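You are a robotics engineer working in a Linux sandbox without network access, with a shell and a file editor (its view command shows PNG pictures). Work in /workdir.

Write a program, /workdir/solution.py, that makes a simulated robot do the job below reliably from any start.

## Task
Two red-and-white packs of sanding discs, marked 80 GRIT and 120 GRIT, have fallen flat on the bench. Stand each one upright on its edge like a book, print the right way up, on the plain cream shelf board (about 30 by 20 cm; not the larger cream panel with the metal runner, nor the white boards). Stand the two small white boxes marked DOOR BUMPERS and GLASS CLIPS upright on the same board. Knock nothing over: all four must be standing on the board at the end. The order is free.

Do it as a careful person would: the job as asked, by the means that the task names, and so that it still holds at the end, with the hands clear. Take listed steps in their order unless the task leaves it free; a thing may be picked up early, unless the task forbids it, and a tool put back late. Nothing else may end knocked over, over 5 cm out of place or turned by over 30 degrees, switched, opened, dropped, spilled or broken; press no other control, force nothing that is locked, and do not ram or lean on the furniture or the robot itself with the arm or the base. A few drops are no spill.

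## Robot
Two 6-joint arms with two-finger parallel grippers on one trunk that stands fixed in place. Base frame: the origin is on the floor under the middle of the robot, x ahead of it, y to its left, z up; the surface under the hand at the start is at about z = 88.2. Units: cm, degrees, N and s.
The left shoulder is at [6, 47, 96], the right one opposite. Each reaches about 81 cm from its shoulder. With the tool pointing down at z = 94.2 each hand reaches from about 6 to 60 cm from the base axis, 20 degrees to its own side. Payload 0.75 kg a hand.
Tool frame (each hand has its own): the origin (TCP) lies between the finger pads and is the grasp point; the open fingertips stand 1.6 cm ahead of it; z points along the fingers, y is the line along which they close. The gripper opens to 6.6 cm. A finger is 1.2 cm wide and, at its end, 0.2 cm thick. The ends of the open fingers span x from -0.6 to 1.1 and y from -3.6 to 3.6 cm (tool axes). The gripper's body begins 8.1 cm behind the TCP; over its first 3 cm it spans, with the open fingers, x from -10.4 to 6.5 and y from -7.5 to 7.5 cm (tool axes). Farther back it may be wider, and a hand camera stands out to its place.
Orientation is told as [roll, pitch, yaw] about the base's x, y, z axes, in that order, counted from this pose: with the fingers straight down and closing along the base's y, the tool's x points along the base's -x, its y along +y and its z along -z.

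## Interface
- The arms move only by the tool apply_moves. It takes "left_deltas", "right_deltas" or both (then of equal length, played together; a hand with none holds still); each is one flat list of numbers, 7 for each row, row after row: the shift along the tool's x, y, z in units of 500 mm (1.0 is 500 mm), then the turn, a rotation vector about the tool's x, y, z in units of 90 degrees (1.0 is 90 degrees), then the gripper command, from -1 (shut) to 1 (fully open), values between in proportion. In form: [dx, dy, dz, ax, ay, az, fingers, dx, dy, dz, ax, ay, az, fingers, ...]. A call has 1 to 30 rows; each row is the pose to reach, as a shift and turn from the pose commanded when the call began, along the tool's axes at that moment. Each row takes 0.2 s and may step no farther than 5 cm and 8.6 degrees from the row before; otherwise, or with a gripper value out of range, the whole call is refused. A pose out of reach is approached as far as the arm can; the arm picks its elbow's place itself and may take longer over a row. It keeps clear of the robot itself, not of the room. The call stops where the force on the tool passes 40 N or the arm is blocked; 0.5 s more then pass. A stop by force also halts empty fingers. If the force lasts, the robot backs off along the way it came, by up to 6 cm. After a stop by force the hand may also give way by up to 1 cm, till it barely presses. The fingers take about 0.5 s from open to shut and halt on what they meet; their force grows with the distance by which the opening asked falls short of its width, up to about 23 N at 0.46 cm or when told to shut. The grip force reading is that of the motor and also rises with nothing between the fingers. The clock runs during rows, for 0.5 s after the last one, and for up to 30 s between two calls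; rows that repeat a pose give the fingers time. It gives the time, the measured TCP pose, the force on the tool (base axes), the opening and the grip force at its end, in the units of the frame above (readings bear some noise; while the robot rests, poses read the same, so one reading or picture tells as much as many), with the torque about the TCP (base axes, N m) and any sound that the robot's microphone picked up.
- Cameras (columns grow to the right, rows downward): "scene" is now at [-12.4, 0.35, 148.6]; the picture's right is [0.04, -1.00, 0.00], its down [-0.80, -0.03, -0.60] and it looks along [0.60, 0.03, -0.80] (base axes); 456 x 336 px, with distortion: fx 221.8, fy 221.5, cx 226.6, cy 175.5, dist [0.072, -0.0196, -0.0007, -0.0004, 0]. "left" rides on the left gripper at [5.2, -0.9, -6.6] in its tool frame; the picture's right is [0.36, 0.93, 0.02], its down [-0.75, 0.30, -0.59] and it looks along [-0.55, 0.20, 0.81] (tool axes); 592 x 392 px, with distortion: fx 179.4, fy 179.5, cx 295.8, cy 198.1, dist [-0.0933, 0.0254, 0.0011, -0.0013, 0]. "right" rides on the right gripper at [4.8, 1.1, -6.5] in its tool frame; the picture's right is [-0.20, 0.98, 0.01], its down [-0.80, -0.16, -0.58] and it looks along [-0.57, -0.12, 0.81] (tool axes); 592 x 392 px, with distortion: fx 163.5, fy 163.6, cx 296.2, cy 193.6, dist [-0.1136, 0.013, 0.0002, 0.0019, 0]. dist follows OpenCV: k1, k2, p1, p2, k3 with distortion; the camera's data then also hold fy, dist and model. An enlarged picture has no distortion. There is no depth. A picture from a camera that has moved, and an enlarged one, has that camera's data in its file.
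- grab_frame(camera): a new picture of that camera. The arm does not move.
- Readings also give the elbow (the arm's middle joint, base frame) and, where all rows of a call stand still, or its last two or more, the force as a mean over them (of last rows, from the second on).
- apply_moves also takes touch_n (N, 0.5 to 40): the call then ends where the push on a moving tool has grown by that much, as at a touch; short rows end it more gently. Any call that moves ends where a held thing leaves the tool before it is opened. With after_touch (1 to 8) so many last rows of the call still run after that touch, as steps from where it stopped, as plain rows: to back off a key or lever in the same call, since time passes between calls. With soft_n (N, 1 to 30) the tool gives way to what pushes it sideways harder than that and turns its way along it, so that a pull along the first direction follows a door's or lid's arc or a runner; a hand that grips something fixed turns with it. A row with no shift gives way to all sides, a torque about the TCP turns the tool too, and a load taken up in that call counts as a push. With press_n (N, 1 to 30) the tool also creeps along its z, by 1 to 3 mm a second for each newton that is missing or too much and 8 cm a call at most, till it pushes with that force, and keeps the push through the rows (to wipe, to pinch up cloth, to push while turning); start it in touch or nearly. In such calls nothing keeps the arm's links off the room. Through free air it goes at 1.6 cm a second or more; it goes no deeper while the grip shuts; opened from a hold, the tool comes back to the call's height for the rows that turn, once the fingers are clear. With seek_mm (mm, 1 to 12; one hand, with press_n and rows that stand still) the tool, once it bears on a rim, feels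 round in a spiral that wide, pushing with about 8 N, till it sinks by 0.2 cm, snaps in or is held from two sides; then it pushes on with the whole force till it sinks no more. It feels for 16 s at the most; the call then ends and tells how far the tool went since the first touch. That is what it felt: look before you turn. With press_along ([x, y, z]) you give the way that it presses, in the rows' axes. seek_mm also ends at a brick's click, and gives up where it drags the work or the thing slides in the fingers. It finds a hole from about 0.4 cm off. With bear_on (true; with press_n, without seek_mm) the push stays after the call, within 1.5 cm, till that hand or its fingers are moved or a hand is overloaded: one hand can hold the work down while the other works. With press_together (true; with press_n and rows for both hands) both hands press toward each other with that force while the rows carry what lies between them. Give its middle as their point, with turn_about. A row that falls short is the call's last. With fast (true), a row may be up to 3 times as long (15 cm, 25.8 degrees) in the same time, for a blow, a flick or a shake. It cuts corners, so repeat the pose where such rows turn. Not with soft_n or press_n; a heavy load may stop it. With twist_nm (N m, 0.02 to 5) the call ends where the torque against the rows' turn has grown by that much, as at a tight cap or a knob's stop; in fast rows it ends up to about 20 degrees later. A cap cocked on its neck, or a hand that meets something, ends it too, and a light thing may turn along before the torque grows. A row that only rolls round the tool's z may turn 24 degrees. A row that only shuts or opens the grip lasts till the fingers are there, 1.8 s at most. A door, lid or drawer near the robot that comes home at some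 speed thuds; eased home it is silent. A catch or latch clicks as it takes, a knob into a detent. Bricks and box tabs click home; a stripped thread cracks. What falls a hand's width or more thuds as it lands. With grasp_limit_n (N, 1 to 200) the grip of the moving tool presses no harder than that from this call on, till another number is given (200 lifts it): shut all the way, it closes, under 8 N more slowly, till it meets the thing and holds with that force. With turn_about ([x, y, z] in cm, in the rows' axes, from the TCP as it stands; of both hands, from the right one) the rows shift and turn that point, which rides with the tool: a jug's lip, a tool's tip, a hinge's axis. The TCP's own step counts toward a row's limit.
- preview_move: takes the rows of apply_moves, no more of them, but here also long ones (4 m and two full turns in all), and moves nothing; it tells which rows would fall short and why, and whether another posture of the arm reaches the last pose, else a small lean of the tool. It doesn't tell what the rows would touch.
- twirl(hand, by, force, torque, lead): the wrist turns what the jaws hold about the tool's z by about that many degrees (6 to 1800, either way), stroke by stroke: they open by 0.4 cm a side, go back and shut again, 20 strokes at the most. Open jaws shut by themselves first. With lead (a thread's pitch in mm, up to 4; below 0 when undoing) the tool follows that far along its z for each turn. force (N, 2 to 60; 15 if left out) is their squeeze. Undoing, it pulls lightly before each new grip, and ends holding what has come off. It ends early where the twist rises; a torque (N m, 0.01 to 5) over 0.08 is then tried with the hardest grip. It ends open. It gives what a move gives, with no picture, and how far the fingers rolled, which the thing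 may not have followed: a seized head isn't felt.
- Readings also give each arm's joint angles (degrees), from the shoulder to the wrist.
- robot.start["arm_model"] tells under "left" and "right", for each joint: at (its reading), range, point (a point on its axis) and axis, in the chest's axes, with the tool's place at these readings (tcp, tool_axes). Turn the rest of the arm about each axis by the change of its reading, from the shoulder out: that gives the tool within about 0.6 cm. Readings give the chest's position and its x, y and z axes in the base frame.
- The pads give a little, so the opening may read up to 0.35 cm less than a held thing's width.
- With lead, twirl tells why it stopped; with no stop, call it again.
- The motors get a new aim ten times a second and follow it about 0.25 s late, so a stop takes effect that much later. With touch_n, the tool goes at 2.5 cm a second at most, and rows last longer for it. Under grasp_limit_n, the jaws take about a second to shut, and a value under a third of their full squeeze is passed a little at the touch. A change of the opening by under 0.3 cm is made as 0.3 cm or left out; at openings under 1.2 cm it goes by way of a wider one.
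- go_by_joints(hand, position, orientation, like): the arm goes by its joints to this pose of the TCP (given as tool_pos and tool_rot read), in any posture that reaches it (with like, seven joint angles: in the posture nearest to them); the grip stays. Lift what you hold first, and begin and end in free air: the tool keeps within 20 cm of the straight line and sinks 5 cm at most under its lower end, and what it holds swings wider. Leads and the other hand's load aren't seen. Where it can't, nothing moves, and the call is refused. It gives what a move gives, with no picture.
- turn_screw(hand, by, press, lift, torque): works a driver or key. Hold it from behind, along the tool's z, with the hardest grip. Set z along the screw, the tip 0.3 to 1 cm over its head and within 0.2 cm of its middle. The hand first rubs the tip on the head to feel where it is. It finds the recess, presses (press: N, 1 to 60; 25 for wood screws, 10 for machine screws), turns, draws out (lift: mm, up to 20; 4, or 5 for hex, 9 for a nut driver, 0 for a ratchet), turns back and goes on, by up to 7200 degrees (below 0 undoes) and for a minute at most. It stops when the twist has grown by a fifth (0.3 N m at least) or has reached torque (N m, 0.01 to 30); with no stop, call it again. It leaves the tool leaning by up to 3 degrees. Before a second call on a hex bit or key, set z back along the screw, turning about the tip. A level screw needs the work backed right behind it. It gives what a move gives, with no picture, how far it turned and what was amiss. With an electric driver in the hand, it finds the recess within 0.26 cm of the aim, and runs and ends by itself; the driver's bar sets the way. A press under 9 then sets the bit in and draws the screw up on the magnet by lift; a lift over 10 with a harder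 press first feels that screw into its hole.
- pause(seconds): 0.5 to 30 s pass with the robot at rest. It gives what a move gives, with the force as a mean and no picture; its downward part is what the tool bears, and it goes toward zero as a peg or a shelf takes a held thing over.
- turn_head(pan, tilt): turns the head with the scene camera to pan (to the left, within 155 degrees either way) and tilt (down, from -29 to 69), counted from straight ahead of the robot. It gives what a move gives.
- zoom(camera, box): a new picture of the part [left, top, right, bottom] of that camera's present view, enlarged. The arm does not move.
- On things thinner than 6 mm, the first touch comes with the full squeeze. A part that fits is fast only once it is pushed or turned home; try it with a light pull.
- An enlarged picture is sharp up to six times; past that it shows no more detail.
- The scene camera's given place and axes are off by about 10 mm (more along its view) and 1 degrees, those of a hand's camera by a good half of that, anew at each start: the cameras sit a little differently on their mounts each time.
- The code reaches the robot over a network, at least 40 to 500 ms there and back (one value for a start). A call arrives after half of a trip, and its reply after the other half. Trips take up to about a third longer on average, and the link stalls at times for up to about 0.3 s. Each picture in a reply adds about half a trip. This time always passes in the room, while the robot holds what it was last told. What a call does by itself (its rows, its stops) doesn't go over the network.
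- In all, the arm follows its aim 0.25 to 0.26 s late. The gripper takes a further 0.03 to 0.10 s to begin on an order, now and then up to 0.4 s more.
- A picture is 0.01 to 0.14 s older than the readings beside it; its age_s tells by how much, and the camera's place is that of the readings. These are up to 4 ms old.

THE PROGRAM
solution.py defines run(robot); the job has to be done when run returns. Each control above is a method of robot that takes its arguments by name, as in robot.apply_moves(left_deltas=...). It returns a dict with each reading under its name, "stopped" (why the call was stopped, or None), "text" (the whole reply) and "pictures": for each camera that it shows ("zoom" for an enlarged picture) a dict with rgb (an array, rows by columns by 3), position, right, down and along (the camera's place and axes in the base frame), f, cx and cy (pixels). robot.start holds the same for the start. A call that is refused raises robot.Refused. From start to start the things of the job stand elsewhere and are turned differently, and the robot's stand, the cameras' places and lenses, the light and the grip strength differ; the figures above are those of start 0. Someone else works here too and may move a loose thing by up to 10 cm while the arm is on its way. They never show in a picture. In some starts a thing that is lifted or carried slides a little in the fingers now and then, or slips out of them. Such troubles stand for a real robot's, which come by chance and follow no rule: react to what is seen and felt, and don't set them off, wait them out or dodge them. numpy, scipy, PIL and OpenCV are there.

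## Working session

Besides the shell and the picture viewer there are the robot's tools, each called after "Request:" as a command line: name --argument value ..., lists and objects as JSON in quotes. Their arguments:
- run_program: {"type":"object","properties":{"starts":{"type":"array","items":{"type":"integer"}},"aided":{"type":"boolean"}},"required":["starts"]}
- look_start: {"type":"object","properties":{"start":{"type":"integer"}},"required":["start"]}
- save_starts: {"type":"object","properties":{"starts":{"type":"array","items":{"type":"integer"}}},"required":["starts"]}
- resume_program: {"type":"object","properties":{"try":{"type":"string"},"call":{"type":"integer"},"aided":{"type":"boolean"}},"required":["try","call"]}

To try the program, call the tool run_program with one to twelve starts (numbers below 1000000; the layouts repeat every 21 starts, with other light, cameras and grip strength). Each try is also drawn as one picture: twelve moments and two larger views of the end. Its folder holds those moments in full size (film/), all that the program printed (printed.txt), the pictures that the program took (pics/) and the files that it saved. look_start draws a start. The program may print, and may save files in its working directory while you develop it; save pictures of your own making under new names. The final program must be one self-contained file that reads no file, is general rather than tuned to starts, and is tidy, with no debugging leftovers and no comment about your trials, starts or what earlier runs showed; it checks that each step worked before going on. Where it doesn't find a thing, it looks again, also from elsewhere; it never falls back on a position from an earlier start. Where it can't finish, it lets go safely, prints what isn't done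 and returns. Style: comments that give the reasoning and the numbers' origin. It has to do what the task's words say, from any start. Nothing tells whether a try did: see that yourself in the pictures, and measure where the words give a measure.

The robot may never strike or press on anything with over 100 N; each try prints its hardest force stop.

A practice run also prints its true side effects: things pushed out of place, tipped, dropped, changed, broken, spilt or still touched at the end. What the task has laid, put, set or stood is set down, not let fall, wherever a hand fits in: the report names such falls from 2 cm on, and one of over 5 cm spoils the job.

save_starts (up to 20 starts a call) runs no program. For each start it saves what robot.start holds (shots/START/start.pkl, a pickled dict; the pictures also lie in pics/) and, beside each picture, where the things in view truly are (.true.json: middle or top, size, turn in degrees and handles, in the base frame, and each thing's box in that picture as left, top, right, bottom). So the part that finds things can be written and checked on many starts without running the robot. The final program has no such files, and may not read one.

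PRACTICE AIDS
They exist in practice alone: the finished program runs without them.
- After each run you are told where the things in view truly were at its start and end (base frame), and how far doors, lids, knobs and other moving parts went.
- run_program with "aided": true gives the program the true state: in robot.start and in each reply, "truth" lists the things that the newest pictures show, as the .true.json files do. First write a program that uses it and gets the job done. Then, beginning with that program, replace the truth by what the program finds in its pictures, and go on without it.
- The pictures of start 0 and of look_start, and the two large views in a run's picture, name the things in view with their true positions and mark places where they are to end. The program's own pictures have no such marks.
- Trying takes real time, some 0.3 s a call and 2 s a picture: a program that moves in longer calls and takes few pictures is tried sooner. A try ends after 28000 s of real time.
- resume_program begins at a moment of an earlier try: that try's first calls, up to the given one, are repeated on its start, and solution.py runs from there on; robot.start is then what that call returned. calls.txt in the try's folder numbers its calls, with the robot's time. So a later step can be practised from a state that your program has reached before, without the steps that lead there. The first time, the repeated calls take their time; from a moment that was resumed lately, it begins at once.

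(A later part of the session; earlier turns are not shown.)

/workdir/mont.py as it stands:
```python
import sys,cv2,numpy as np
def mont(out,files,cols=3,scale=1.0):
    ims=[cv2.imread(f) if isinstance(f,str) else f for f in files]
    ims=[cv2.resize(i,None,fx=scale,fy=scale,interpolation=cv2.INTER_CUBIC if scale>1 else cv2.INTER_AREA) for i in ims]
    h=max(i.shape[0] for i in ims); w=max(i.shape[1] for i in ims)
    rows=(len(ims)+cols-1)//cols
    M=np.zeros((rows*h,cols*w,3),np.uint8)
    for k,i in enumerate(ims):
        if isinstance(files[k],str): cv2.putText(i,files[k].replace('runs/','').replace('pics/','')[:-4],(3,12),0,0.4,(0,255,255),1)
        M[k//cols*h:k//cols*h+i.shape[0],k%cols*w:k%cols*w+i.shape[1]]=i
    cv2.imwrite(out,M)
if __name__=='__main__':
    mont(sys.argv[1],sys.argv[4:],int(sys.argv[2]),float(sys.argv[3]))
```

```bash
cd /workdir && for s in 0 5 7; do echo == $s; cat runs/009_start$s/log.txt; cat runs/009_start$s/printed.txt | tail -20; ls runs/009_start$s; done
```

```text
== 0
True True [23.55  0.   87.59] [-1.   -0.03  0.  ]
pack 1.0 [28.09 26.71 89.08] 17.008543353122445 overhang 1.4116300568295168 ([27.4, 27.3, 89.8], -73.0, 90)
 13 [-0.04  0.12  0.11] F [ 2.  -1.2  6.5] w 6.59
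pack 0.94 [34.08 25.58 89.08] 18.099235270026696 overhang -4.5888532613128215 ([35.1, 25.8, 89.8], -72.0, 90)
sight 0.87 [-0.93 -0.28 -0.89] [ 1.01 -1.93  0.47]
above 18 miss [[0.52 0.19 0.09]
 [0.65 0.46 0.51]] [-0.03 -0.07 -0.03] F [-2.5  1.8 -0.3] w 6.59
press 19 [ 0.03 -0.02  0.23] F [ 3.6 -3.5 15.8] w 6.59
press 20 [ 0.04 -0.01  0.81] F [-2.6  1.1 18.7] w 6.59
drag 21 [0.88 0.05 0.82] F [15.7 -5.2 22.4] w 6.55
 22 [-0.03  0.03 -1.41] F [ 0.9  0.7 -9. ] w 6.59
pack 0.92 [27.36 25.14 89.08] 17.69098735131127 overhang 2.1619879893004916 ([26.8, 25.7, 89.7], -72.0, 90)
 26 [-0.03 -0.09 -0.  ] F [-2.1 -3.5  5.7] w 6.59
sight 0.91 [1.51 0.09 0.12] [0.09 0.98 0.92]
before 28 miss [[0.15]
 [0.36]] [ 0.1  -0.09 -0.06] F [ 0.3 -5.   4. ] w 6.59
in 31 miss [[0.66 0.27 0.17]
 [1.28 0.56 0.14]] [0.17 0.05 0.01] F [-0.5 -8.4 -8.4] w 6.59
grip 3.18 [-0.5 -9.4 -0.6]
([26.8, 25.7, 89.8], -72.0, 89)
  # 36 apply_moves None [('left hand out of reach, approached as far as the arm can', 'row 12 (row 12: joint 6 at its end (1 is at the shoulder); short by 0.5 cm and 2.0 degrees)')]
up 2.89 [-6.8 15.5  4.8] ([28.9, 26.5, 93.6], -154.0, 60)
joints [ -39.72   12.55   80.05   12.58  108.85 -144.6 ] [-50.63  14.61  72.73  -1.59  68.11   0.99]
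leeway 18.112530014904777
  # 41 apply_moves None [('heard', 'crack')]
carried 2.59 [-6.4 17.  -4.2] ([11.0, 20.0, 94.1], 4.0, 77)
sight 0.0 [ 0.01 -0.03  0.02] [ 0.01 -0.05  0.05]
down 45 [-27.76   6.54  -8.78] F [  5.3 -12.2   0. ] w 2.59
down 46 [-27.97   7.01  -8.94] F [  6.4 -17.2  -1.8] w 2.59
down 47 [-28.05   7.34  -8.74] F [  6.4 -18.7  -2.9] w 2.59
down 48 [-28.2    7.77  -8.45] F [  6.6 -15.8  -2.4] w 2.59
down 49 [-28.32   8.11  -8.32] F [  7.  -17.7  -3.5] w 2.59
([10.1, 22.1, 91.9], 2.0, 78)
 52 [-22.71   1.2  -10.19] F [-8.2 19.4 -4.7] w 6.59
([12.1, 21.0, 84.6], -14.0, 90)
  # 54 apply_moves None [('left hand out of reach, approached as far as the arm can', 'row 1 (row 1: joint 5 at its end (1 is at the shoulder); short by 2.0 cm and 2.0 degrees)')]
pack 0.98 [ 28.99 -28.7   89.1 ] 1.4149128431393856 overhang 2.2679490604829846 ([28.4, -27.9, 89.8], -88.0, 90)
 58 [-0.04  0.03 -0.06] F [1.6 0.6 5.5] w 6.59
pack 0.99 [ 28.99 -28.7   89.1 ] 1.4541459753175723 overhang 2.2714290888179587 ([28.4, -27.9, 89.8], -88.0, 90)
sight 0.99 [ 0.3  -0.48 -0.8 ] [2.53 0.03 1.93]
above 61 miss [[0.05]
 [0.4 ]] [ 0.    0.   -0.05] F [ 1.3 -0.5  6. ] w 6.59
press 62 [0.03 0.01 0.29] F [ 2.2  3.1 19.5] w 6.59
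press 63 [0.05 0.03 0.72] F [-1.9 -1.6 25.3] w 6.59
  # 64 apply_moves None [('heard', 'crack')]
drag 64 [0.91 0.06 0.73] F [15.5  5.  20.3] w 6.59
 65 [ 0.09  0.01 -1.2 ] F [ 1.4 -0.4 -6.9] w 6.59
pack 0.94 [ 27.16 -28.91  89.1 ] 1.4192486016752326 overhang 4.10547503931422 ([28.4, -27.9, 89.8], -88.0, 90)
 69 [ 0.    0.   -0.03] F [0.2 3.1 6.3] w 6.59
sight 0.94 [-0.17 -0.21  0.27] [-1.65 -0.6  -0.67]
before 72 miss [[0.15 0.12]
 [0.14 0.18]] [-0.06  0.01 -0.1 ] F [-2.7  4.8  1.2] w 6.59
in 75 miss [[0.4  0.25 0.14]
 [0.71 0.79 0.31]] [0.09 0.08 0.08] F [-3.4  8.4 -8.5] w 6.59
grip 3.07 [-2.1  7.3 -0.2]
([28.4, -27.9, 89.8], -88.0, 90)
up 2.77 [-9.2 -8.5 -5.8] ([28.4, -27.9, 89.8], -88.0, 90)
joints [ 43.77  10.36  86.73 -20.47  99.68 136.34] [50.59 11.96 80.09 -3.25 63.73  6.87]
leeway 27.586121888895505
carried 2.74 [-10.1 -12.1  -7.4] ([28.4, -27.9, 89.8], -88.0, 90)
sight 0.71 [-0.62  0.    0.02] [-1.15 -0.42 -4.1 ]
down 89 [-0.18 -0.04 -0.34] F [-7.7 -7.4  0.5] w 2.74
down 90 [-0.03  0.01 -0.02] F [0.4 1.3 9.1] w 2.66
down 91 [0.01 0.03 0.13] F [ 2.6  3.3 10.7] w 2.66
down 92 [0.03 0.05 0.35] F [ 1.5  2.6 12.3] w 2.66
down 93 [0.05 0.09 0.63] F [ 2.2  4.3 18.4] w 2.66
([28.4, -27.9, 89.8], -88.0, 90)
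 96 [ 0.19  0.12 -2.17] F [ 0.4  0.6 -9.4] w 6.55
([28.4, -27.9, 89.8], -88.0, 90)
calls.pkl
calls.txt
film
film.png
log.txt
pics
printed.txt
solution.py
== 5
True True [24.73  0.   87.84] [-1.    0.08  0.  ]
pack 0.95 [32.06 32.85 89.32] -4.328505692041327 overhang 2.1976210450655262 ([34.1, 33.1, 88.7], -95.0, 90)
 13 [0.01 0.09 0.15] F [2.7 0.2 8.1] w 6.61
pack 0.94 [32.05 32.84 89.32] -4.309601993543889 overhang 2.1998166495561793 ([34.1, 33.1, 88.7], -95.0, 90)
sight 0.99 [-2.04 -0.53  0.59] [-0.86 -1.05 -1.55]
above 17 miss [[0.7  0.1 ]
 [1.07 0.44]] [ 0.06  0.07 -0.03] F [-13.2   4.4  -1.1] w 6.61
press 18 [0.09 0.06 0.28] F [ 6.2 -2.3 13.3] w 6.61
press 19 [0.12 0.05 0.91] F [-1.1  0.9 28. ] w 6.61
drag 20 [ 1.07 -0.04  0.93] F [19.7 -5.  21.9] w 6.61
 21 [-0.03  0.08 -1.43] F [-0.2  1.2 -9.5] w 6.61
pack 0.93 [30.19 33.18 89.32] -4.208544758703713 overhang 4.084558556620152 ([32.2, 33.5, 88.7], -95.0, 90)
 25 [ 0.11 -0.1   0.09] F [ 1.  -4.7  7.7] w 6.61
sight 0.92 [-0.11 -0.08  0.  ] [1.64 0.49 2.62]
  # 27 apply_moves None [('left hand out of reach, approached as far as the arm can', "row 3 (row 3: the arm would meet the robot's body; short by 0.5 cm and 0.0 degrees)")]
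  # 28 apply_moves None [('left hand out of reach, approached as far as the arm can', "row 1 (row 1: the arm would meet the robot's body; short by 0.6 cm and 0.0 degrees)")]
  # 29 apply_moves None [('left hand out of reach, approached as far as the arm can', "row 1 (row 1: the arm would meet the robot's body; short by 0.6 cm and 0.0 degrees)")]
before 29 miss [[2.41 2.37 2.37]
 [1.07 1.07 1.07]] [-0.53 -0.18  2.3 ] F [-2.9 -6.3  6.9] w 6.61
  # 31 apply_moves stopped in row 4 (left hand): the force on the tool passed its limit at 45 N (the readings are from after the stop); the commanded pose is now the measured one [('left hand out of reach, approached as far as the arm can', "row 4 (row 4: the arm would meet the robot's body; short by 0.7 cm and 1.0 degrees)")]
  # 32 apply_moves stopped in row 3 (left hand): the force on the tool passed its limit at 52 N (the readings are from after the stop); the commanded pose is now the measured one []
in 32 miss [[6.67 3.   2.51]
 [2.93 2.26 1.83]] [-1.64  0.45  1.85] F [-10.   -1.7  -2.8] w 6.55
grip 0.0 [-1.9 -2.2 -4.7]
([32.7, 34.4, 88.6], -95.0, 90)
  # 39 apply_moves None [('left hand out of reach, approached as far as the arm can', 'row 21 (row 21: joint 6 at its end (1 is at the shoulder); short by 0.1 cm and 4.0 degrees)')]
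up 0.0 [-8.9  9.1 -6. ] ([32.7, 34.4, 88.6], -95.0, 90)
joints [ -32.59   14.95   79.79   24.08   99.27 -119.05] [-46.05  10.33  81.92   1.14  62.02   0.48]
leeway 28.447695268185043
carried 0.0 [-4.5 12.3 -3.5] ([32.7, 34.4, 88.6], -95.0, 90)
sight 0.98 [-0.2  -0.32  0.46] [-0.1  -0.71 -0.52]
down 46 [-8.77  0.44 -0.9 ] F [-1.9 -0.7  5.6] w 0.0
down 47 [-8.53  0.41 -0.75] F [-1.1 -3.   7.6] w 0.0
down 48 [-8.28  0.33 -0.64] F [-1.  -3.2  6.5] w 0.0
down 49 [-8.03  0.28 -0.55] F [-0.2 -2.6  8.3] w 0.0
down 50 [-7.73  0.28 -0.6 ] F [-0.5 -4.1  6.9] w 0.0
([32.7, 34.4, 88.6], -95.0, 90)
 53 [-11.36   0.82  -4.15] F [ 3.2 -3.9 -7.3] w 6.58
([32.7, 34.4, 88.6], -95.0, 90)
pack 0.97 [ 27.8  -21.22  89.3 ] -4.654002811735398 overhang 2.1956245545176394 ([29.6, -20.7, 88.7], -95.0, 90)
 59 [ 0.24 -0.06  0.08] F [2.8 2.6 7.3] w 6.61
pack 0.95 [ 27.8  -21.23  89.31] -4.571522600613852 overhang 2.1963389123327697 ([29.6, -20.7, 88.7], -95.0, 90)
sight 0.94 [-1.95  0.    0.55] [ 1.05 -1.98 -1.28]
above 64 miss [[0.62 0.15 0.19]
 [1.12 0.23 0.28]] [ 0.15  0.06 -0.09] F [-8.5 -9.1 -4.5] w 6.61
press 65 [0.2  0.04 0.29] F [2.9 3.5 9.4] w 6.61
press 66 [0.25 0.04 0.94] F [ 1.8  1.8 26.4] w 6.61
drag 67 [ 1.42 -0.12  0.95] F [18.2  7.8 21.8] w 6.58
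 68 [ 0.18 -0.15 -1.57] F [  0.1  -0.7 -10.2] w 6.61
pack 0.84 [ 26.44 -21.28  89.3 ] -5.2329833135331345 overhang 3.549069452411988 ([29.6, -20.7, 88.7], -95.0, 90)
 72 [ 0.24 -0.03  0.05] F [-0.3  3.9  5.8] w 6.61
sight 0.98 [-0.12 -0.24 -0.02] [ 0.04  1.1  -0.14]
  # 74 apply_moves None [('right hand out of reach, approached as far as the arm can', "row 4 (row 4: the arm would meet the robot's body; short by 0.7 cm and 0.0 degrees)")]
  # 75 apply_moves None [('right hand out of reach, approached as far as the arm can', "row 2 (row 2: the arm would meet the robot's body; short by 0.4 cm and 0.0 degrees)")]
  # 76 apply_moves None [('right hand out of reach, approached as far as the arm can', "row 2 (row 2: the arm would meet the robot's body; short by 0.5 cm and 1.0 degrees)")]
before 76 miss [[0.53 0.51 0.51]
 [0.5  0.5  0.5 ]] [ 0.01 -0.19  0.48] F [-2.3 -2.8  5.7] w 6.61
in 79 miss [[0.77 0.46 0.32]
 [2.35 1.22 0.4 ]] [ 0.14 -0.19  0.21] F [-0.7 -3.5  2.2] w 6.61
grip 3.02 [ 1.  -0.9  1.1]
([29.6, -20.7, 88.7], -95.0, 90)
  # 84 apply_moves None [('right hand out of reach, approached as far as the arm can', 'row 11 (row 11: joint 6 at its end (1 is at the shoulder); short by 0.8 cm and 4.0 degrees)')]
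up 2.73 [ -6.8 -17.2   6. ] ([29.6, -20.7, 88.7], -95.0, 90)
joints [ 45.93  23.06  69.42 -15.52 108.62 139.77] [50.14 26.76 59.11  0.48 71.85 -0.69]
leeway 18.644800962860756
  # 89 apply_moves None [('heard', 'crack')]
carried 2.64 [  5.3 -17.1  14. ] ([29.6, -20.7, 88.7], -95.0, 90)
sight 0.0 [ 0.01 -0.01 -0.01] [-0.06  0.05 -0.08]
down 92 [-26.04  -9.15 -13.25] F [16.1 26.  22.2] w 2.61
  # 93 apply_moves stopped in row 2 (right hand): the force on the tool passed its limit at 40 N (the readings are from after the stop); the commanded pose is now the measured one []
down 93 [-26.22  -9.33 -12.62] F [-1.3 -4.8  3.5] w 2.61
down 95 [-0.27 -0.18 -1.49] F [-2.4 -2.8 -5.2] w 2.55
down 96 [-0.04  0.04 -0.88] F [8.1 9.7 3.3] w 2.55
down 97 [ 0.04  0.13 -0.62] F [15.2 19.1  8.6] w 2.55
([29.6, -20.7, 88.7], -95.0, 90)
 100 [ 0.1   0.18 -2.06] F [ -1.6  -1.6 -10. ] w 6.55
([40.3, -4.1, 95.5], -41.0, 90)
calls.pkl
calls.txt
film
film.png
log.txt
pics
printed.txt
solution.py
== 7
True True [30.45  0.   87.38] [-1.   0.1  0. ]
pack 0.97 [38.53 36.55 88.89] -5.464122713758188 overhang 2.224134038458464 ([37.7, 36.5, 89.2], -96.0, 90)
 13 [-0.04 -0.01  0.1 ] F [2.2 0.3 6. ] w 6.61
pack 0.96 [38.54 36.54 88.89] -5.5076219302893445 overhang 2.218208205961437 ([37.7, 36.5, 89.2], -96.0, 90)
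sight 1.0 [ 1.21  0.01 -0.48] [ 3.93 -3.55 -5.44]
above 16 miss [[0.1 ]
 [0.38]] [ 0.01 -0.1   0.01] F [ 1.9 -2.   6.6] w 6.61
press 17 [ 0.02 -0.04  0.22] F [ 2.4 -1.2 10.9] w 6.58
press 18 [ 0.06 -0.09  0.84] F [ 2.1  0.  25.6] w 6.55
drag 19 [ 0.92 -0.06  0.88] F [18.9 -2.8 20.7] w 6.58
 20 [ 0.03  0.03 -1.56] F [-0.4 -0.3 -8.7] w 6.61
  # 22 apply_moves None [('left hand out of reach, approached as far as the arm can', "row 1 (row 1: the arm would meet the robot's body; short by 0.2 cm and 6.0 degrees)")]
pack 0.92 [36.66 36.94 88.89] -4.9709992293826835 overhang 4.119497067269785 ([35.8, 36.9, 89.2], -95.0, 90)
  # 24 apply_moves None [('left hand out of reach, approached as far as the arm can', "row 1 (row 1: the arm would meet the robot's body; short by 0.4 cm and 0.0 degrees)")]
 24 [0.73 0.19 3.51] F [ 3.2 -8.2 -3. ] w 6.61
sight 0.97 [-0.01  0.26  0.24] [ 0.42 -0.3   0.05]
  # 26 apply_moves None [('left hand out of reach, approached as far as the arm can', "row 1 (row 1: the arm would meet the robot's body; short by 0.4 cm and 0.0 degrees)")]
  # 27 apply_moves None [('left hand out of reach, approached as far as the arm can', "row 1 (row 1: the arm would meet the robot's body; short by 0.7 cm and 1.0 degrees)")]
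  # 28 apply_moves None [('left hand out of reach, approached as far as the arm can', "row 1 (row 1: the arm would meet the robot's body; short by 0.8 cm and 1.0 degrees)")]
before 28 miss [[8.78 8.78 8.78]
 [9.72 9.72 9.72]] [-0.29  0.54  8.75] F [ 2.7 -9.1 -2.8] w 6.61
  # 32 apply_moves None [('left hand out of reach, approached as far as the arm can', "row 4 (row 4: the arm would meet the robot's body; short by 1.2 cm and 3.0 degrees)")]
in 32 miss [[24.63 17.55 17.67]
 [25.64 15.76 27.34]] [-11.11   9.1   10.29] F [ 5.8 -8.6  3.2] w 6.61
grip 0.0 [ 0.1 -8.2  3.2]
([35.8, 36.9, 89.2], -95.0, 90)
  # 37 apply_moves None [('left hand out of reach, approached as far as the arm can', "row 3 (row 3: the arm would meet the robot's body; short by 1.0 cm and 3.0 degrees)")]
  # 38 apply_moves None [('left hand out of reach, approached as far as the arm can', 'row 9 (row 9: joint 6 at its end (1 is at the shoulder); short by 0.3 cm and 1.0 degrees)')]
  # 42 apply_moves stopped in row 7 (left hand): the force on the tool passed its limit at 42 N (the readings are from after the stop); the commanded pose is now the measured one []
up 0.0 [-5.8  7.9  3.4] ([35.8, 36.9, 89.2], -95.0, 90)
joints [-54.39  39.36  82.13  41.34 118.25 -93.06] [-61.71  -2.22  85.15  13.65  57.44  -0.57]
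leeway 10.362559723361741
carried 0.0 [-7.2 12.1 -9.9] ([32.1, -17.2, 89.2], -96.0, 90)
sight 0.95 [ 0.19 -0.41  0.48] [-1.03  0.91 -0.99]
down 49 [0.05 0.18 0.46] F [ 5.3 -6.9  7.4] w 0.0
down 50 [0.04 0.18 0.43] F [ 5.2 -6.5  7.9] w 0.0
down 51 [-0.01  0.14  0.4 ] F [ 5.5 -6.4  7.2] w 0.0
down 52 [-0.03  0.07  0.47] F [ 3.4 -6.   8. ] w 0.0
down 53 [0.01 0.11 0.51] F [ 2.1 -6.2  8. ] w 0.0
([32.1, -17.2, 89.2], -96.0, 90)
 56 [ 0.12 -0.17 -1.04] F [ 2.1 -0.5 -8.8] w 6.61
([32.1, -17.2, 89.2], -96.0, 90)
pack 0.99 [ 33.24 -17.45  88.86] -5.773277738912938 overhang 2.158553769614047 ([32.1, -17.2, 89.2], -96.0, 90)
 62 [-0.1   0.02  0.19] F [1.7 1.5 6.6] w 6.61
pack 1.0 [ 33.24 -17.46  88.86] -5.698517076136197 overhang 2.1570494469442862 ([32.1, -17.2, 89.2], -96.0, 90)
sight 0.98 [ 1.16 -0.35 -0.46] [-0.08  0.66  7.2 ]
above 67 miss [[0.18 0.16 0.17]
 [0.39 0.41 0.2 ]] [-0.1   0.01 -0.14] F [-2.1 -2.5  0. ] w 6.61
press 68 [-0.04  0.06  0.33] F [1.1 2.4 9.1] w 6.61
press 69 [-0.05  0.05  0.95] F [ 4.1  3.7 22.7] w 6.61
drag 70 [ 1.06 -0.1   0.99] F [16.1  8.8 19.6] w 6.58
 71 [-0.08 -0.04 -1.73] F [ 0.8 -0.3 -8.9] w 6.61
pack 0.97 [ 31.86 -17.55  88.86] -5.931366895322236 overhang 3.5264445492740637 ([30.7, -17.3, 89.2], -96.0, 90)
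 75 [0.   0.   0.21] F [0.6 3.1 4.2] w 6.61
sight 0.92 [ 0.2  -0.36 -0.27] [-1.6   0.59 -1.69]
before 78 miss [[0.25 0.06]
 [0.13 0.2 ]] [ 0.04 -0.02 -0.04] F [-1.2  4.3  4.6] w 6.61
in 81 miss [[0.37 0.25 0.28]
 [0.23 0.58 0.68]] [ 0.07 -0.07 -0.27] F [-0.4 11.5 -4.6] w 6.61
grip 3.08 [ 0.5  3.8 -3. ]
([30.8, -17.3, 89.4], -97.0, 88)
  # 88 apply_moves None [('right hand out of reach, approached as far as the arm can', 'row 17 (row 17: joint 6 at its end (1 is at the shoulder); short by 0.1 cm and 7.0 degrees)')]
up 2.8 [-2.6 -7.8 -6.2] ([34.2, -16.6, 95.7], -76.0, 33)
joints [ 48.87  30.15  56.89 -17.19 111.04 149.2 ] [55.83 29.36 53.81 -1.95 70.97 12.23]
leeway 16.418249988312652
  # 91 apply_moves None [('heard', 'crack')]
carried 2.8 [ -3.9 -15.    4.5] ([31.6, -0.1, 95.7], 57.0, 34)
sight 0.6 [-0.17  0.75  0.06] [0.73 0.26 0.64]
down 94 [-10.3    0.52  -2.79] F [-5.  -3.6 13. ] w 2.8
down 95 [-10.12   0.67  -2.34] F [-4.5  0.3 16.4] w 2.8
down 96 [-9.9   0.8  -1.91] F [-4.3  3.3 18.4] w 2.83
down 97 [-9.74  0.91 -1.5 ] F [-4.3  4.3 19.8] w 2.83
down 98 [-9.5   0.99 -1.06] F [-5.6  3.3 21.7] w 2.83
([32.5, 0.7, 95.6], 57.0, 36)
 101 [-12.92   0.68  -7.52] F [ 1.9  8.5 -3.7] w 6.61
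([30.8, 0.4, 90.9], 69.0, 90)
calls.pkl
calls.txt
film
film.png
log.txt
pics
printed.txt
solution.py
```

View /workdir/runs/009_start0/film.png

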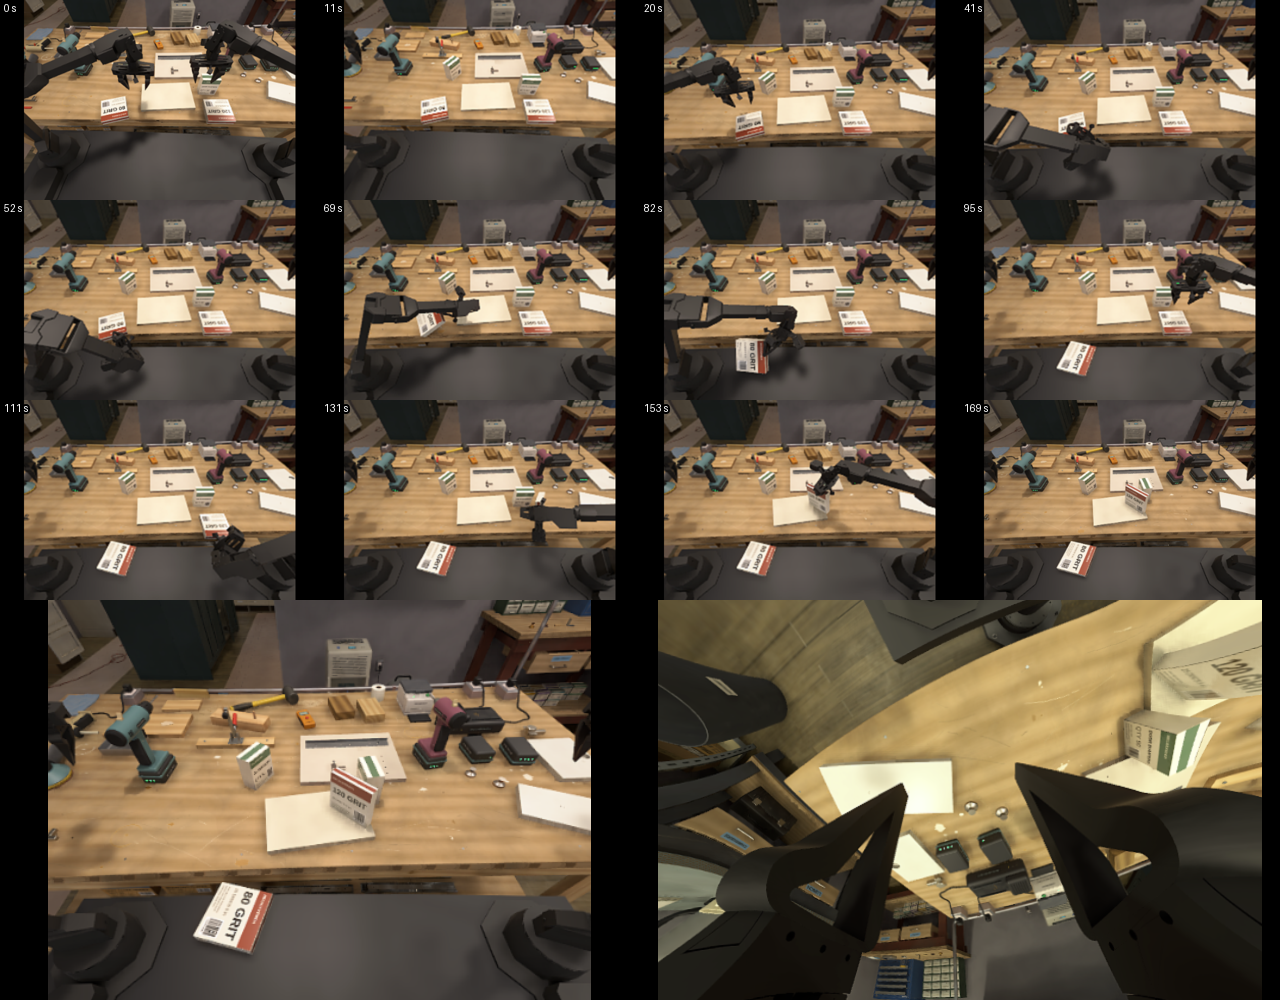

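```bash
cd /workdir && python3 -c "
import pickle,numpy as np
np.set_printoptions(precision=1,suppress=True,linewidth=200)
st,C=pickle.load(open('runs/009_start0/calls.pkl','rb'))
for s in ('left','right'):
    m=st['arm_model'][s]; print(s,{k:m[k] for k in m})
for i in (34,35,36,39,40,41,62,63):
    c=C[i]; r=c['reply']; print(i+1,c['name'],c['side']); 
    if c['name']=='apply_moves': print(c['rows']); print(r['text'])
"
```

```text
left {'at': [59.6, 9.16, 0.0, 71.55, -0.02, 100.12, 59.53], 'range': [[-175.0, 175.0], [-104.0, 70.0], [0.0, 0.0], [2.0, 178.0], [-175.0, 175.0], [-105.0, 126.0], [-175.0, 175.0]], 'point': [[6.0, 47.0, -4.8], [6.0, 47.0, 0.0], [6.0, 47.0, 0.0], [11.39, 37.81, 28.67], [21.38, 20.79, 31.9], [26.37, 12.27, 33.51], [26.3, 12.41, 23.04]], 'axis': [[0.0, 0.0, -1.0], [0.8625, 0.5061, 0.0], [0.0, 0.0, 0.0], [0.8625, 0.5061, 0.0], [-0.4994, 0.8512, -0.1614], [0.8625, 0.5061, 0.0004], [0.007, -0.0127, 0.9999]], 'slides': [False, False, False, False, False, False, False], 'tcp': [26.24, 12.53, 13.54], 'tool_axes': [[-1.0, 0.0002, 0.0062], [0.0003, 0.9999, 0.0127], [-0.0062, 0.0127, -0.9999]]}
right {'at': [50.25, 8.71, 0.0, 72.07, -0.03, 99.93, 50.25], 'range': [[-175.0, 175.0], [-104.0, 70.0], [0.0, 0.0], [2.0, 178.0], [-175.0, 175.0], [-105.0, 126.0], [-175.0, 175.0]], 'point': [[6.0, -47.0, -4.81], [6.0, -47.0, 0.0], [6.0, -47.0, 0.0], [12.67, -38.98, 28.75], [25.29, -23.8, 31.96], [31.6, -16.21, 33.56], [31.53, -16.32, 23.09]], 'axis': [[0.0, 0.0, 1.0], [-0.7689, 0.6394, 0.0], [0.0, 0.0, 0.0], [-0.7689, 0.6394, 0.0], [0.6312, 0.7589, 0.1602], [-0.7688, 0.6395, -0.0006], [-0.0074, -0.0099, -0.9999]], 'slides': [False, False, False, False, False, False, False], 'tcp': [31.46, -16.41, 13.59], 'tool_axes': [[-1.0, 0.0008, 0.0066], [0.0008, 1.0, -0.0099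], [-0.0066, -0.0099, -0.9999]]}
35 zoom None
36 apply_moves left
[[-88.5  28.  116.   47.4 103.3 122.7]
 [-87.8  24.3 116.2  48.  104.4 126. ]
 [-87.1  20.8 116.   48.5 105.4 129.6]
 [-85.7  17.2 115.7  47.8 104.3 134.5]
 [-84.   13.6 115.   46.8 103.4 139.9]
 [-82.   10.1 113.6  45.4 102.8 146.1]
 [-79.4   7.4 112.3  43.7 101.6 152. ]
 [-76.5   5.2 110.6  41.7 100.7 157.9]
 [-73.4   3.5 108.5  39.4 100.  164.1]
 [-69.9   2.4 106.3  36.8  99.4 170.2]
 [-66.3   1.9 103.9  34.1  99.1 176.2]
 [-64.6   1.8 102.7  32.8  99.1 176.1]
 [-64.5   1.8 102.7  32.8  99.1 171. ]
 [-64.5   1.8 102.7  32.8  99.2 165.9]
 [-64.5   1.8 102.6  32.7  99.2 160.8]
 [-64.4   1.8 102.6  32.7  99.2 155.7]
 [-64.4   1.8 102.6  32.7  99.2 150.6]
 [-64.3   1.8 102.5  32.6  99.2 145.5]
 [-64.3   1.8 102.5  32.6  99.2 140.4]
 [-64.3   1.8 102.5  32.6  99.2 135.3]
 [-64.2   1.8 102.4  32.5  99.2 130.2]
 [-64.2   1.8 102.4  32.5  99.2 125.1]
 [-64.1   1.8 102.4  32.5  99.2 120. ]
 [-64.1   1.8 102.4  32.4  99.2 114.9]
 [-64.1   1.8 102.3  32.4  99.2 109.8]
 [-64.    1.8 102.3  32.4  99.2 104.7]
 [-64.    1.8 102.3  32.3  99.2  99.6]
 [-63.9   1.8 102.2  32.3  99.2  94.5]
 [-63.9   1.8 102.2  32.3  99.2  89.4]
 [-63.9   1.8 102.2  32.3  99.2  84.3]]
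clock: 55.5
left_tool_pos: [27.59, 25.61, 101.48]
left_tool_rot: [-37.5, -22.9, 124.2]
left_force: [-1.5, -0.8, -6.8]
left_moment: [0.31, -0.02, 0.17]
left_gripper_width: 2.92
left_grip_force: 22.3
left_joint angles: [65.8, 4.0, 0.0, 104.4, -33.6, 99.0, -175.1]
left_elbow: [9.29, 39.67, 125.49]
left hand out of reach, approached as far as the arm can: row 12 (row 12: joint 6 at its end (1 is at the shoulder); short by 0.5 cm and 2.0 degrees)
right_tool_pos: [31.26, -53.84, 116.54]
right_tool_rot: [0.1, 0.5, -14.9]
right_force: [-6.7, -0.2, -7.8]
right_moment: [-0.02, -0.48, 0.08]
right_gripper_width: 6.59
right_grip_force: 0.2
right_joint angles: [-15.2, -14.9, 0.0, 85.4, 0.1, 109.9, -0.4]
right_elbow: [4.1, -46.52, 126.48]
left joints allow a turn about the tool's z of: [0.0, -350.0]
chest position: [-0.01, -0.0, 95.99]
chest axes: [[1.0, 0.0, 0.0], [0.0, 1.0, 0.0], [0.0, 0.0, 1.0]]
head pan, tilt: [-0.1, 48.0]
37 apply_moves left
[[-63.8   1.8 102.1  32.2  99.2  79.2]
 [-63.8   1.8 102.1  32.2  99.2  74.1]
 [-63.7   1.8 102.1  32.2  99.2  69. ]
 [-63.7   1.8 102.   32.1  99.2  63.9]
 [-63.7   1.8 102.   32.1  99.2  58.8]
 [-63.6   1.8 102.   32.1  99.3  53.7]
 [-63.6   1.8 101.9  32.   99.3  48.6]
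 [-63.5   1.8 101.9  32.   99.3  43.5]
 [-63.5   1.8 101.9  32.   99.3  38.4]
 [-63.5   1.8 101.9  31.9  99.3  33.3]
 [-63.4   1.8 101.8  31.9  99.3  28.2]
 [-63.4   1.8 101.8  31.9  99.3  23.1]
 [-63.3   1.8 101.8  31.8  99.3  18. ]
 [-63.3   1.8 101.7  31.8  99.3  12.9]
 [-63.3   1.8 101.7  31.8  99.3   7.7]
 [-63.2   1.8 101.7  31.7  99.3   2.6]
 [-63.2   1.8 101.6  31.7  99.3  -2.5]
 [-63.1   1.8 101.6  31.7  99.3  -7.6]
 [-63.1   1.8 101.6  31.6  99.3 -12.7]
 [-63.    1.8 101.5  31.6  99.3 -17.8]
 [-63.    1.8 101.5  31.6  99.3 -22.9]
 [-63.    1.8 101.5  31.5  99.3 -28. ]
 [-62.9   1.8 101.4  31.5  99.3 -33.1]
 [-62.9   1.8 101.4  31.5  99.3 -38.2]
 [-62.8   1.8 101.4  31.4  99.3 -43.3]
 [-62.8   1.8 101.4  31.4  99.3 -48.4]
 [-62.8   1.8 101.3  31.4  99.3 -53.5]
 [-62.7   1.8 101.3  31.3  99.3 -58.6]
 [-62.7   1.8 101.3  31.3  99.4 -63.7]
 [-62.6   1.8 101.2  31.3  99.4 -68.8]]
clock: 62.5
left_tool_pos: [27.55, 25.39, 102.08]
left_tool_rot: [24.7, 35.8, -80.7]
left_force: [-4.1, 10.3, -5.3]
left_moment: [-0.24, -0.09, -0.18]
left_gripper_width: 2.92
left_grip_force: 22.4
left_joint angles: [65.8, 3.8, 0.0, 103.1, -33.3, 100.0, -20.9]
left_elbow: [9.31, 39.79, 125.52]
right_tool_pos: [31.26, -53.84, 116.54]
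right_tool_rot: [0.1, 0.5, -14.9]
right_force: [-6.6, -0.3, -6.9]
right_moment: [-0.01, -0.43, 0.05]
right_gripper_width: 6.59
right_grip_force: 0.1
right_joint angles: [-15.2, -14.9, 0.0, 85.4, 0.1, 109.9, -0.4]
right_elbow: [4.1, -46.52, 126.48]
left joints allow a turn about the tool's z of: [150.0, -190.0]
chest position: [-0.01, -0.0, 95.99]
chest axes: [[1.0, 0.0, 0.0], [0.0, 1.0, 0.0], [0.0, 0.0, 1.0]]
head pan, tilt: [-0.1, 48.0]
40 grab_frame left
41 apply_moves left
[[ -40.1   12.1   80.6   13.3  108.2 -142.5]
 [ -41.    11.2   81.7   14.8  106.9 -138.2]
 [ -41.8   10.2   83.    16.2  105.4 -133.9]
 [ -42.5    9.1   84.3   17.4  103.8 -129.7]
 [ -43.2    8.    85.7   18.6  102.1 -125.5]
 [ -43.8    6.8   87.1   19.7  100.2 -121.4]
 [ -44.4    5.5   88.6   20.7   98.3 -117.2]
 [ -44.9    4.2   90.1   21.5   96.4 -112.9]
 [ -45.3    2.9   91.7   22.2   94.3 -108.7]
 [ -45.7    1.5   93.2   22.8   92.2 -104.4]
 [ -45.9    0.1   94.8   23.3   90.1 -100. ]
 [ -46.1   -1.3   96.3   23.6   87.9  -95.6]
 [ -46.1   -2.7   97.8   23.7   85.7  -91. ]
 [ -46.    -4.2   99.3   23.7   83.4  -86.4]
 [ -46.9   -4.    99.    23.6   81.7  -82.5]
 [ -47.8   -3.5   98.4   23.3   80.   -78.6]
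 [ -48.7   -2.9   97.8   22.9   78.4  -74.6]
 [ -49.3   -2.3   97.    22.3   76.7  -70.4]
 [ -49.9   -1.7   96.3   21.5   75.   -66. ]
 [ -50.4   -0.9   95.4   20.6   73.4  -61.5]
 [ -50.7   -0.2   94.4   19.6   71.8  -56.8]
 [ -51.     0.7   93.3   18.3   70.3  -51.9]
 [ -51.2    1.7   92.1   16.8   69.   -46.9]
 [ -51.3    2.7   90.8   15.2   67.7  -41.7]
 [ -51.3    3.9   89.3   13.3   66.7  -36.3]
 [ -51.3    5.1   87.7   11.3   65.8  -30.7]
 [ -51.2    6.5   85.9    9.2   65.2  -25.1]
 [ -51.1    8.1   83.8    6.9   64.9  -19.3]
 [ -51.     9.7   81.6    4.5   64.8  -13.5]
 [ -50.9   11.5   79.1    2.1   65.1   -7.7]]
clock: 76.2
left_tool_pos: [12.69, 13.74, 97.07]
left_tool_rot: [-41.9, 15.0, -117.0]
left_force: [-6.9, 16.6, -4.7]
left_moment: [-0.39, -0.34, 0.13]
left_gripper_width: 2.59
left_grip_force: 22.8
left_joint angles: [68.5, 23.7, 0.0, 85.0, 18.6, 111.4, -42.3]
left_elbow: [12.41, 30.7, 121.1]
right_tool_pos: [31.26, -53.84, 116.55]
right_tool_rot: [0.1, 0.5, -14.9]
right_force: [-7.0, 0.2, -8.1]
right_moment: [-0.04, -0.46, 0.01]
right_gripper_width: 6.59
right_grip_force: 0.1
right_joint angles: [-15.2, -14.9, 0.0, 85.4, 0.1, 110.0, -0.4]
right_elbow: [4.1, -46.52, 126.48]
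left joints allow a turn about the tool's z of: [130.0, -210.0]
chest position: [-0.01, -0.0, 95.99]
chest axes: [[1.0, 0.0, 0.0], [0.0, 1.0, 0.0], [0.0, 0.0, 1.0]]
head pan, tilt: [-0.1, 48.0]
heard: crack
42 apply_moves left
[[-50.7  13.5  76.2  -0.4  65.8  -1.9]
 [-50.6  14.6  74.7  -1.6  66.2   1. ]]
clock: 77.3
left_tool_pos: [10.99, 13.08, 97.01]
left_tool_rot: [-46.5, 10.1, -122.0]
left_force: [-6.4, 17.0, -4.2]
left_moment: [-0.4, -0.32, 0.15]
left_gripper_width: 2.59
left_grip_force: 22.9
left_joint angles: [69.9, 25.3, 0.0, 84.2, 22.2, 112.6, -47.2]
left_elbow: [12.3, 29.91, 120.62]
right_tool_pos: [31.26, -53.84, 116.55]
right_tool_rot: [0.1, 0.5, -14.9]
right_force: [-5.6, 0.8, -7.5]
right_moment: [-0.04, -0.42, 0.06]
right_gripper_width: 6.59
right_grip_force: 0.0
right_joint angles: [-15.2, -14.9, 0.0, 85.4, 0.1, 110.0, -0.4]
right_elbow: [4.1, -46.52, 126.48]
left joints allow a turn about the tool's z of: [120.0, -220.0]
chest position: [-0.01, -0.0, 95.99]
chest axes: [[1.0, 0.0, 0.0], [0.0, 1.0, 0.0], [0.0, 0.0, 1.0]]
head pan, tilt: [-0.1, 48.0]
63 apply_moves right
[[ 38.6  -2.2 119.7  -2.   63.8  39.8]
 [ 38.6  -1.9 120.1  -2.   63.1  39.8]]
clock: 100.7
left_tool_pos: [31.79, 53.73, 116.25]
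left_tool_rot: [-0.1, 1.6, 14.6]
left_force: [11.1, 1.6, 11.3]
left_moment: [-0.24, 0.43, -0.06]
left_gripper_width: 6.59
left_grip_force: 0.1
left_joint angles: [-14.7, -13.4, 0.0, 84.7, 0.1, 110.4, -0.1]
left_elbow: [4.91, 46.7, 126.61]
right_tool_pos: [30.61, -28.13, 92.76]
right_tool_rot: [-1.8, -0.6, -0.8]
right_force: [-1.9, -1.6, 25.3]
right_moment: [-1.02, 0.67, -0.21]
right_gripper_width: 6.59
right_grip_force: 0.0
right_joint angles: [38.6, -2.8, 0.0, 119.6, -1.9, 64.0, 40.2]
right_elbow: [9.5, -44.19, 126.31]
right joints allow a turn about the tool's z of: [130.0, -210.0]
chest position: [-0.04, 0.02, 95.99]
chest axes: [[1.0, 0.0, 0.0004], [0.0, 1.0, -0.0002], [-0.0004, 0.0002, 1.0]]
head pan, tilt: [-0.1, 48.0]
64 apply_moves right
[[ 39.   -2.3 120.6  -2.   63.   40.2]
 [ 39.6  -3.1 121.5  -2.   62.9  40.8]
 [ 40.3  -3.9 122.5  -2.   62.8  41.5]
 [ 40.6  -4.3 122.9  -2.   62.7  41.8]]
clock: 102.2
left_tool_pos: [31.79, 53.74, 116.25]
left_tool_rot: [0.0, 1.6, 14.6]
left_force: [11.2, 1.3, 11.0]
left_moment: [-0.2, 0.39, -0.07]
left_gripper_width: 6.59
left_grip_force: 0.0
left_joint angles: [-14.7, -13.4, 0.0, 84.7, 0.0, 110.4, -0.1]
left_elbow: [4.91, 46.7, 126.61]
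right_tool_pos: [29.77, -28.14, 92.78]
right_tool_rot: [-2.0, -1.6, 0.5]
right_force: [15.5, 5.0, 20.3]
right_moment: [-0.64, 0.44, 0.13]
right_gripper_width: 6.59
right_grip_force: 0.0
right_joint angles: [40.1, -4.4, 0.0, 121.5, -2.8, 63.1, 40.8]
right_elbow: [8.81, -44.71, 126.4]
right joints allow a turn about the tool's z of: [130.0, -210.0]
chest position: [-0.01, 0.02, 95.99]
chest axes: [[1.0, 0.0, 0.0], [0.0, 1.0, -0.0002], [0.0, 0.0002, 1.0]]
head pan, tilt: [-0.1, 48.0]
heard: crack
```

```bash
cd /workdir && python3 -c "
import pickle,numpy as np
np.set_printoptions(precision=1,suppress=True,linewidth=200)
for s,I in ((7,(21,23,25)),(5,(26,27,73,74))):
  st,C=pickle.load(open(f'runs/009_start{s}/calls.pkl','rb'))
  print(st['chest position'])
  for i in I:
    c=C[i]; r=c['reply']; print(s,i+1,c['name'],c['side']); 
    if c['name']=='apply_moves': print(c['rows'][:5]); print({k:v for k,v in r.items() if k.startswith(c['side'])})
"; ls runs/009_start0/pics | head -50
```

```text
[0.01, 0.01, 96.0]
7 22 apply_moves left
[[-80.9 -15.7 157.8  67.5  90.8 126.1]
 [-82.  -15.9 158.8  68.7  90.8 128.4]]
{'left_tool_pos': [25.75, 40.35, 97.93], 'left_tool_rot': [-75.2, 3.5, 122.2], 'left_force': [3.5, -11.7, -6.0], 'left_moment': [-0.13, 0.16, 0.02], 'left_gripper_width': 6.61, 'left_grip_force': 0.0, 'left_joint angles': [79.0, -14.4, 0.0, 155.9, -65.2, 90.4, -122.1], 'left_elbow': [5.7, 48.59, 126.51], 'left hand out of reach, approached as far as the arm can': "row 1 (row 1: the arm would meet the robot's body; short by 0.2 cm and 6.0 degrees)", "left joints allow a turn about the tool's z of": [0.0, -290.0]}
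7 24 apply_moves left
[[-82.2 -14.4 159.2  68.5  90.5 126.5]
 [-82.7 -11.3 160.   68.1  89.7 122.7]
 [-83.2  -8.2 160.5  67.7  88.9 119.1]
 [-83.7  -5.1 160.9  67.4  88.1 115.6]
 [-83.9  -3.6 161.1  67.3  87.7 114. ]]
{'left_tool_pos': [25.74, 40.32, 97.93], 'left_tool_rot': [-75.2, 3.5, 122.1], 'left_force': [3.2, -8.2, -3.0], 'left_moment': [-0.01, 0.06, 0.01], 'left_gripper_width': 6.61, 'left_grip_force': 0.1, 'left_joint angles': [79.1, -14.4, 0.0, 155.9, -65.2, 90.4, -122.1], 'left_elbow': [5.7, 48.59, 126.51], 'left hand out of reach, approached as far as the arm can': "row 1 (row 1: the arm would meet the robot's body; short by 0.4 cm and 0.0 degrees)", "left joints allow a turn about the tool's z of": [0.0, 0.0]}
7 26 apply_moves left
[[-83.6  -2.  161.2  67.7  87.  112.4]
 [-83.    1.2 161.2  68.5  85.8 109.4]
 [-82.4   4.3 161.2  69.4  84.7 106.4]
 [-81.9   7.5 161.1  70.3  83.7 103.5]
 [-81.3  10.6 160.9  71.3  82.9 100.6]]
{'left_tool_pos': [25.74, 40.32, 97.93], 'left_tool_rot': [-75.2, 3.5, 122.1], 'left_force': [2.5, -7.7, -3.3], 'left_moment': [0.01, 0.07, 0.01], 'left_gripper_width': 6.61, 'left_grip_force': 0.0, 'left_joint angles': [79.1, -14.4, 0.0, 155.9, -65.2, 90.4, -122.1], 'left_elbow': [5.7, 48.59, 126.51], 'left hand out of reach, approached as far as the arm can': "row 1 (row 1: the arm would meet the robot's body; short by 0.4 cm and 0.0 degrees)", "left joints allow a turn about the tool's z of": [0.0, 0.0]}
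[0.01, 0.01, 95.99]
5 27 apply_moves left
[[-97.4   6.7 151.6  59.7  90.9 112.9]
 [-96.9  10.  152.1  60.8  88.6 109.4]
 [-96.4  13.3 152.5  62.   86.4 106. ]
 [-95.9  16.6 152.7  63.3  84.5 102.6]
 [-95.7  18.2 152.8  64.   83.6 101. ]]
{'left_tool_pos': [22.08, 33.66, 91.8], 'left_tool_rot': [-79.8, -2.9, 109.8], 'left_force': [-2.2, -4.9, 6.9], 'left_moment': [0.23, -0.34, 0.19], 'left_gripper_width': 6.61, 'left_grip_force': 0.1, 'left_joint angles': [96.7, 11.8, 0.0, 152.1, -61.5, 87.4, -107.3], 'left_elbow': [4.59, 35.1, 124.11], 'left hand out of reach, approached as far as the arm can': "row 3 (row 3: the arm would meet the robot's body; short by 0.5 cm and 0.0 degrees)", "left joints allow a turn about the tool's z of": [60.0, 0.0]}
5 28 apply_moves left
[[-95.4  19.8 152.9  64.6  82.7  99.4]
 [-94.9  23.1 153.3  65.9  80.8  96.2]
 [-94.6  24.7 153.5  66.5  79.8  94.6]]
{'left_tool_pos': [22.1, 33.66, 91.76], 'left_tool_rot': [-79.8, -2.9, 109.8], 'left_force': [-2.7, -5.4, 6.1], 'left_moment': [0.23, -0.35, 0.24], 'left_gripper_width': 6.61, 'left_grip_force': 0.0, 'left_joint angles': [96.6, 12.0, 0.0, 152.1, -61.5, 87.3, -107.2], 'left_elbow': [4.61, 35.0, 124.12], 'left hand out of reach, approached as far as the arm can': "row 1 (row 1: the arm would meet the robot's body; short by 0.6 cm and 0.0 degrees)", "left joints allow a turn about the tool's z of": [60.0, 0.0]}
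5 74 apply_moves right
[[  97.    26.5  114.   -52.3  105.6 -128.2]
 [  96.5   29.1  114.   -52.4  103.9 -126.2]
 [  96.    31.8  113.9  -52.6  102.2 -124.2]
 [  95.7   33.2  113.8  -52.8  101.4 -123.2]]
{'right_tool_pos': [18.97, -20.06, 90.04], 'right_tool_rot': [80.9, -7.4, -121.3], 'right_force': [-0.2, -4.4, 5.5], 'right_moment': [-0.24, -0.23, -0.27], 'right_gripper_width': 6.61, 'right_grip_force': 0.0, 'right_joint angles': [95.6, 32.4, 0.0, 114.0, -52.7, 101.9, -124.0], 'right_elbow': [3.9, -25.99, 118.2], 'right hand out of reach, approached as far as the arm can': "row 4 (row 4: the arm would meet the robot's body; short by 0.7 cm and 0.0 degrees)", "right joints allow a turn about the tool's z of": [40.0, -50.0]}
5 75 apply_moves right
[[  95.7   33.6  113.6  -52.9  101.1 -122.8]
 [  95.8   34.   113.5  -52.9  100.9 -122.5]]
{'right_tool_pos': [18.97, -20.06, 90.02], 'right_tool_rot': [80.9, -7.4, -121.3], 'right_force': [-0.2, -3.6, 5.0], 'right_moment': [-0.25, -0.23, -0.27], 'right_gripper_width': 6.61, 'right_grip_force': 0.1, 'right_joint angles': [95.6, 32.4, 0.0, 114.0, -52.7, 101.9, -124.0], 'right_elbow': [3.9, -25.98, 118.09], 'right hand out of reach, approached as far as the arm can': "row 2 (row 2: the arm would meet the robot's body; short by 0.4 cm and 0.0 degrees)", "right joints allow a turn about the tool's z of": [40.0, -50.0]}
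000_left.json
000_left.png
000_right.json
000_right.png
000_scene.json
000_scene.png
008_scene.json
008_scene.png
009_zoom.json
009_zoom.png
010_zoom.json
010_zoom.png
011_zoom.json
011_zoom.png
012_zoom.json
012_zoom.png
013_zoom.json
013_zoom.png
017_zoom.json
017_zoom.png
018_left.json
018_left.png
031_zoom.json
031_zoom.png
033_left.json
033_left.png
039_left.json
039_left.png
040_zoom.json
040_zoom.png
043_zoom.json
043_zoom.png
049_zoom.json
049_zoom.png
050_left.json
050_left.png
054_zoom.json
054_zoom.png
055_left.json
055_left.png
062_zoom.json
062_zoom.png
066_zoom.json
066_zoom.png
069_zoom.json
069_zoom.png
073_zoom.json
073_zoom.png
074_right.json
074_right.png
```

```bash
cd /workdir && ls runs/009_start0/pics/*.png | tail -16 | tr '\n' ' '; python3 mont.py v/m.png 3 0.8 $(ls runs/009_start0/pics/*.png | tail -11)
```

```text
runs/009_start0/pics/062_zoom.png runs/009_start0/pics/066_zoom.png runs/009_start0/pics/069_zoom.png runs/009_start0/pics/073_zoom.png runs/009_start0/pics/074_right.png runs/009_start0/pics/084_zoom.png runs/009_start0/pics/086_right.png runs/009_start0/pics/093_right.png runs/009_start0/pics/094_zoom.png runs/009_start0/pics/097_zoom.png runs/009_start0/pics/104_zoom.png runs/009_start0/pics/105_right.png runs/009_start0/pics/108_zoom.png runs/009_start0/pics/109_right.png runs/009_start0/pics/115_zoom.png runs/009_start0/pics/119_zoom.png 
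```

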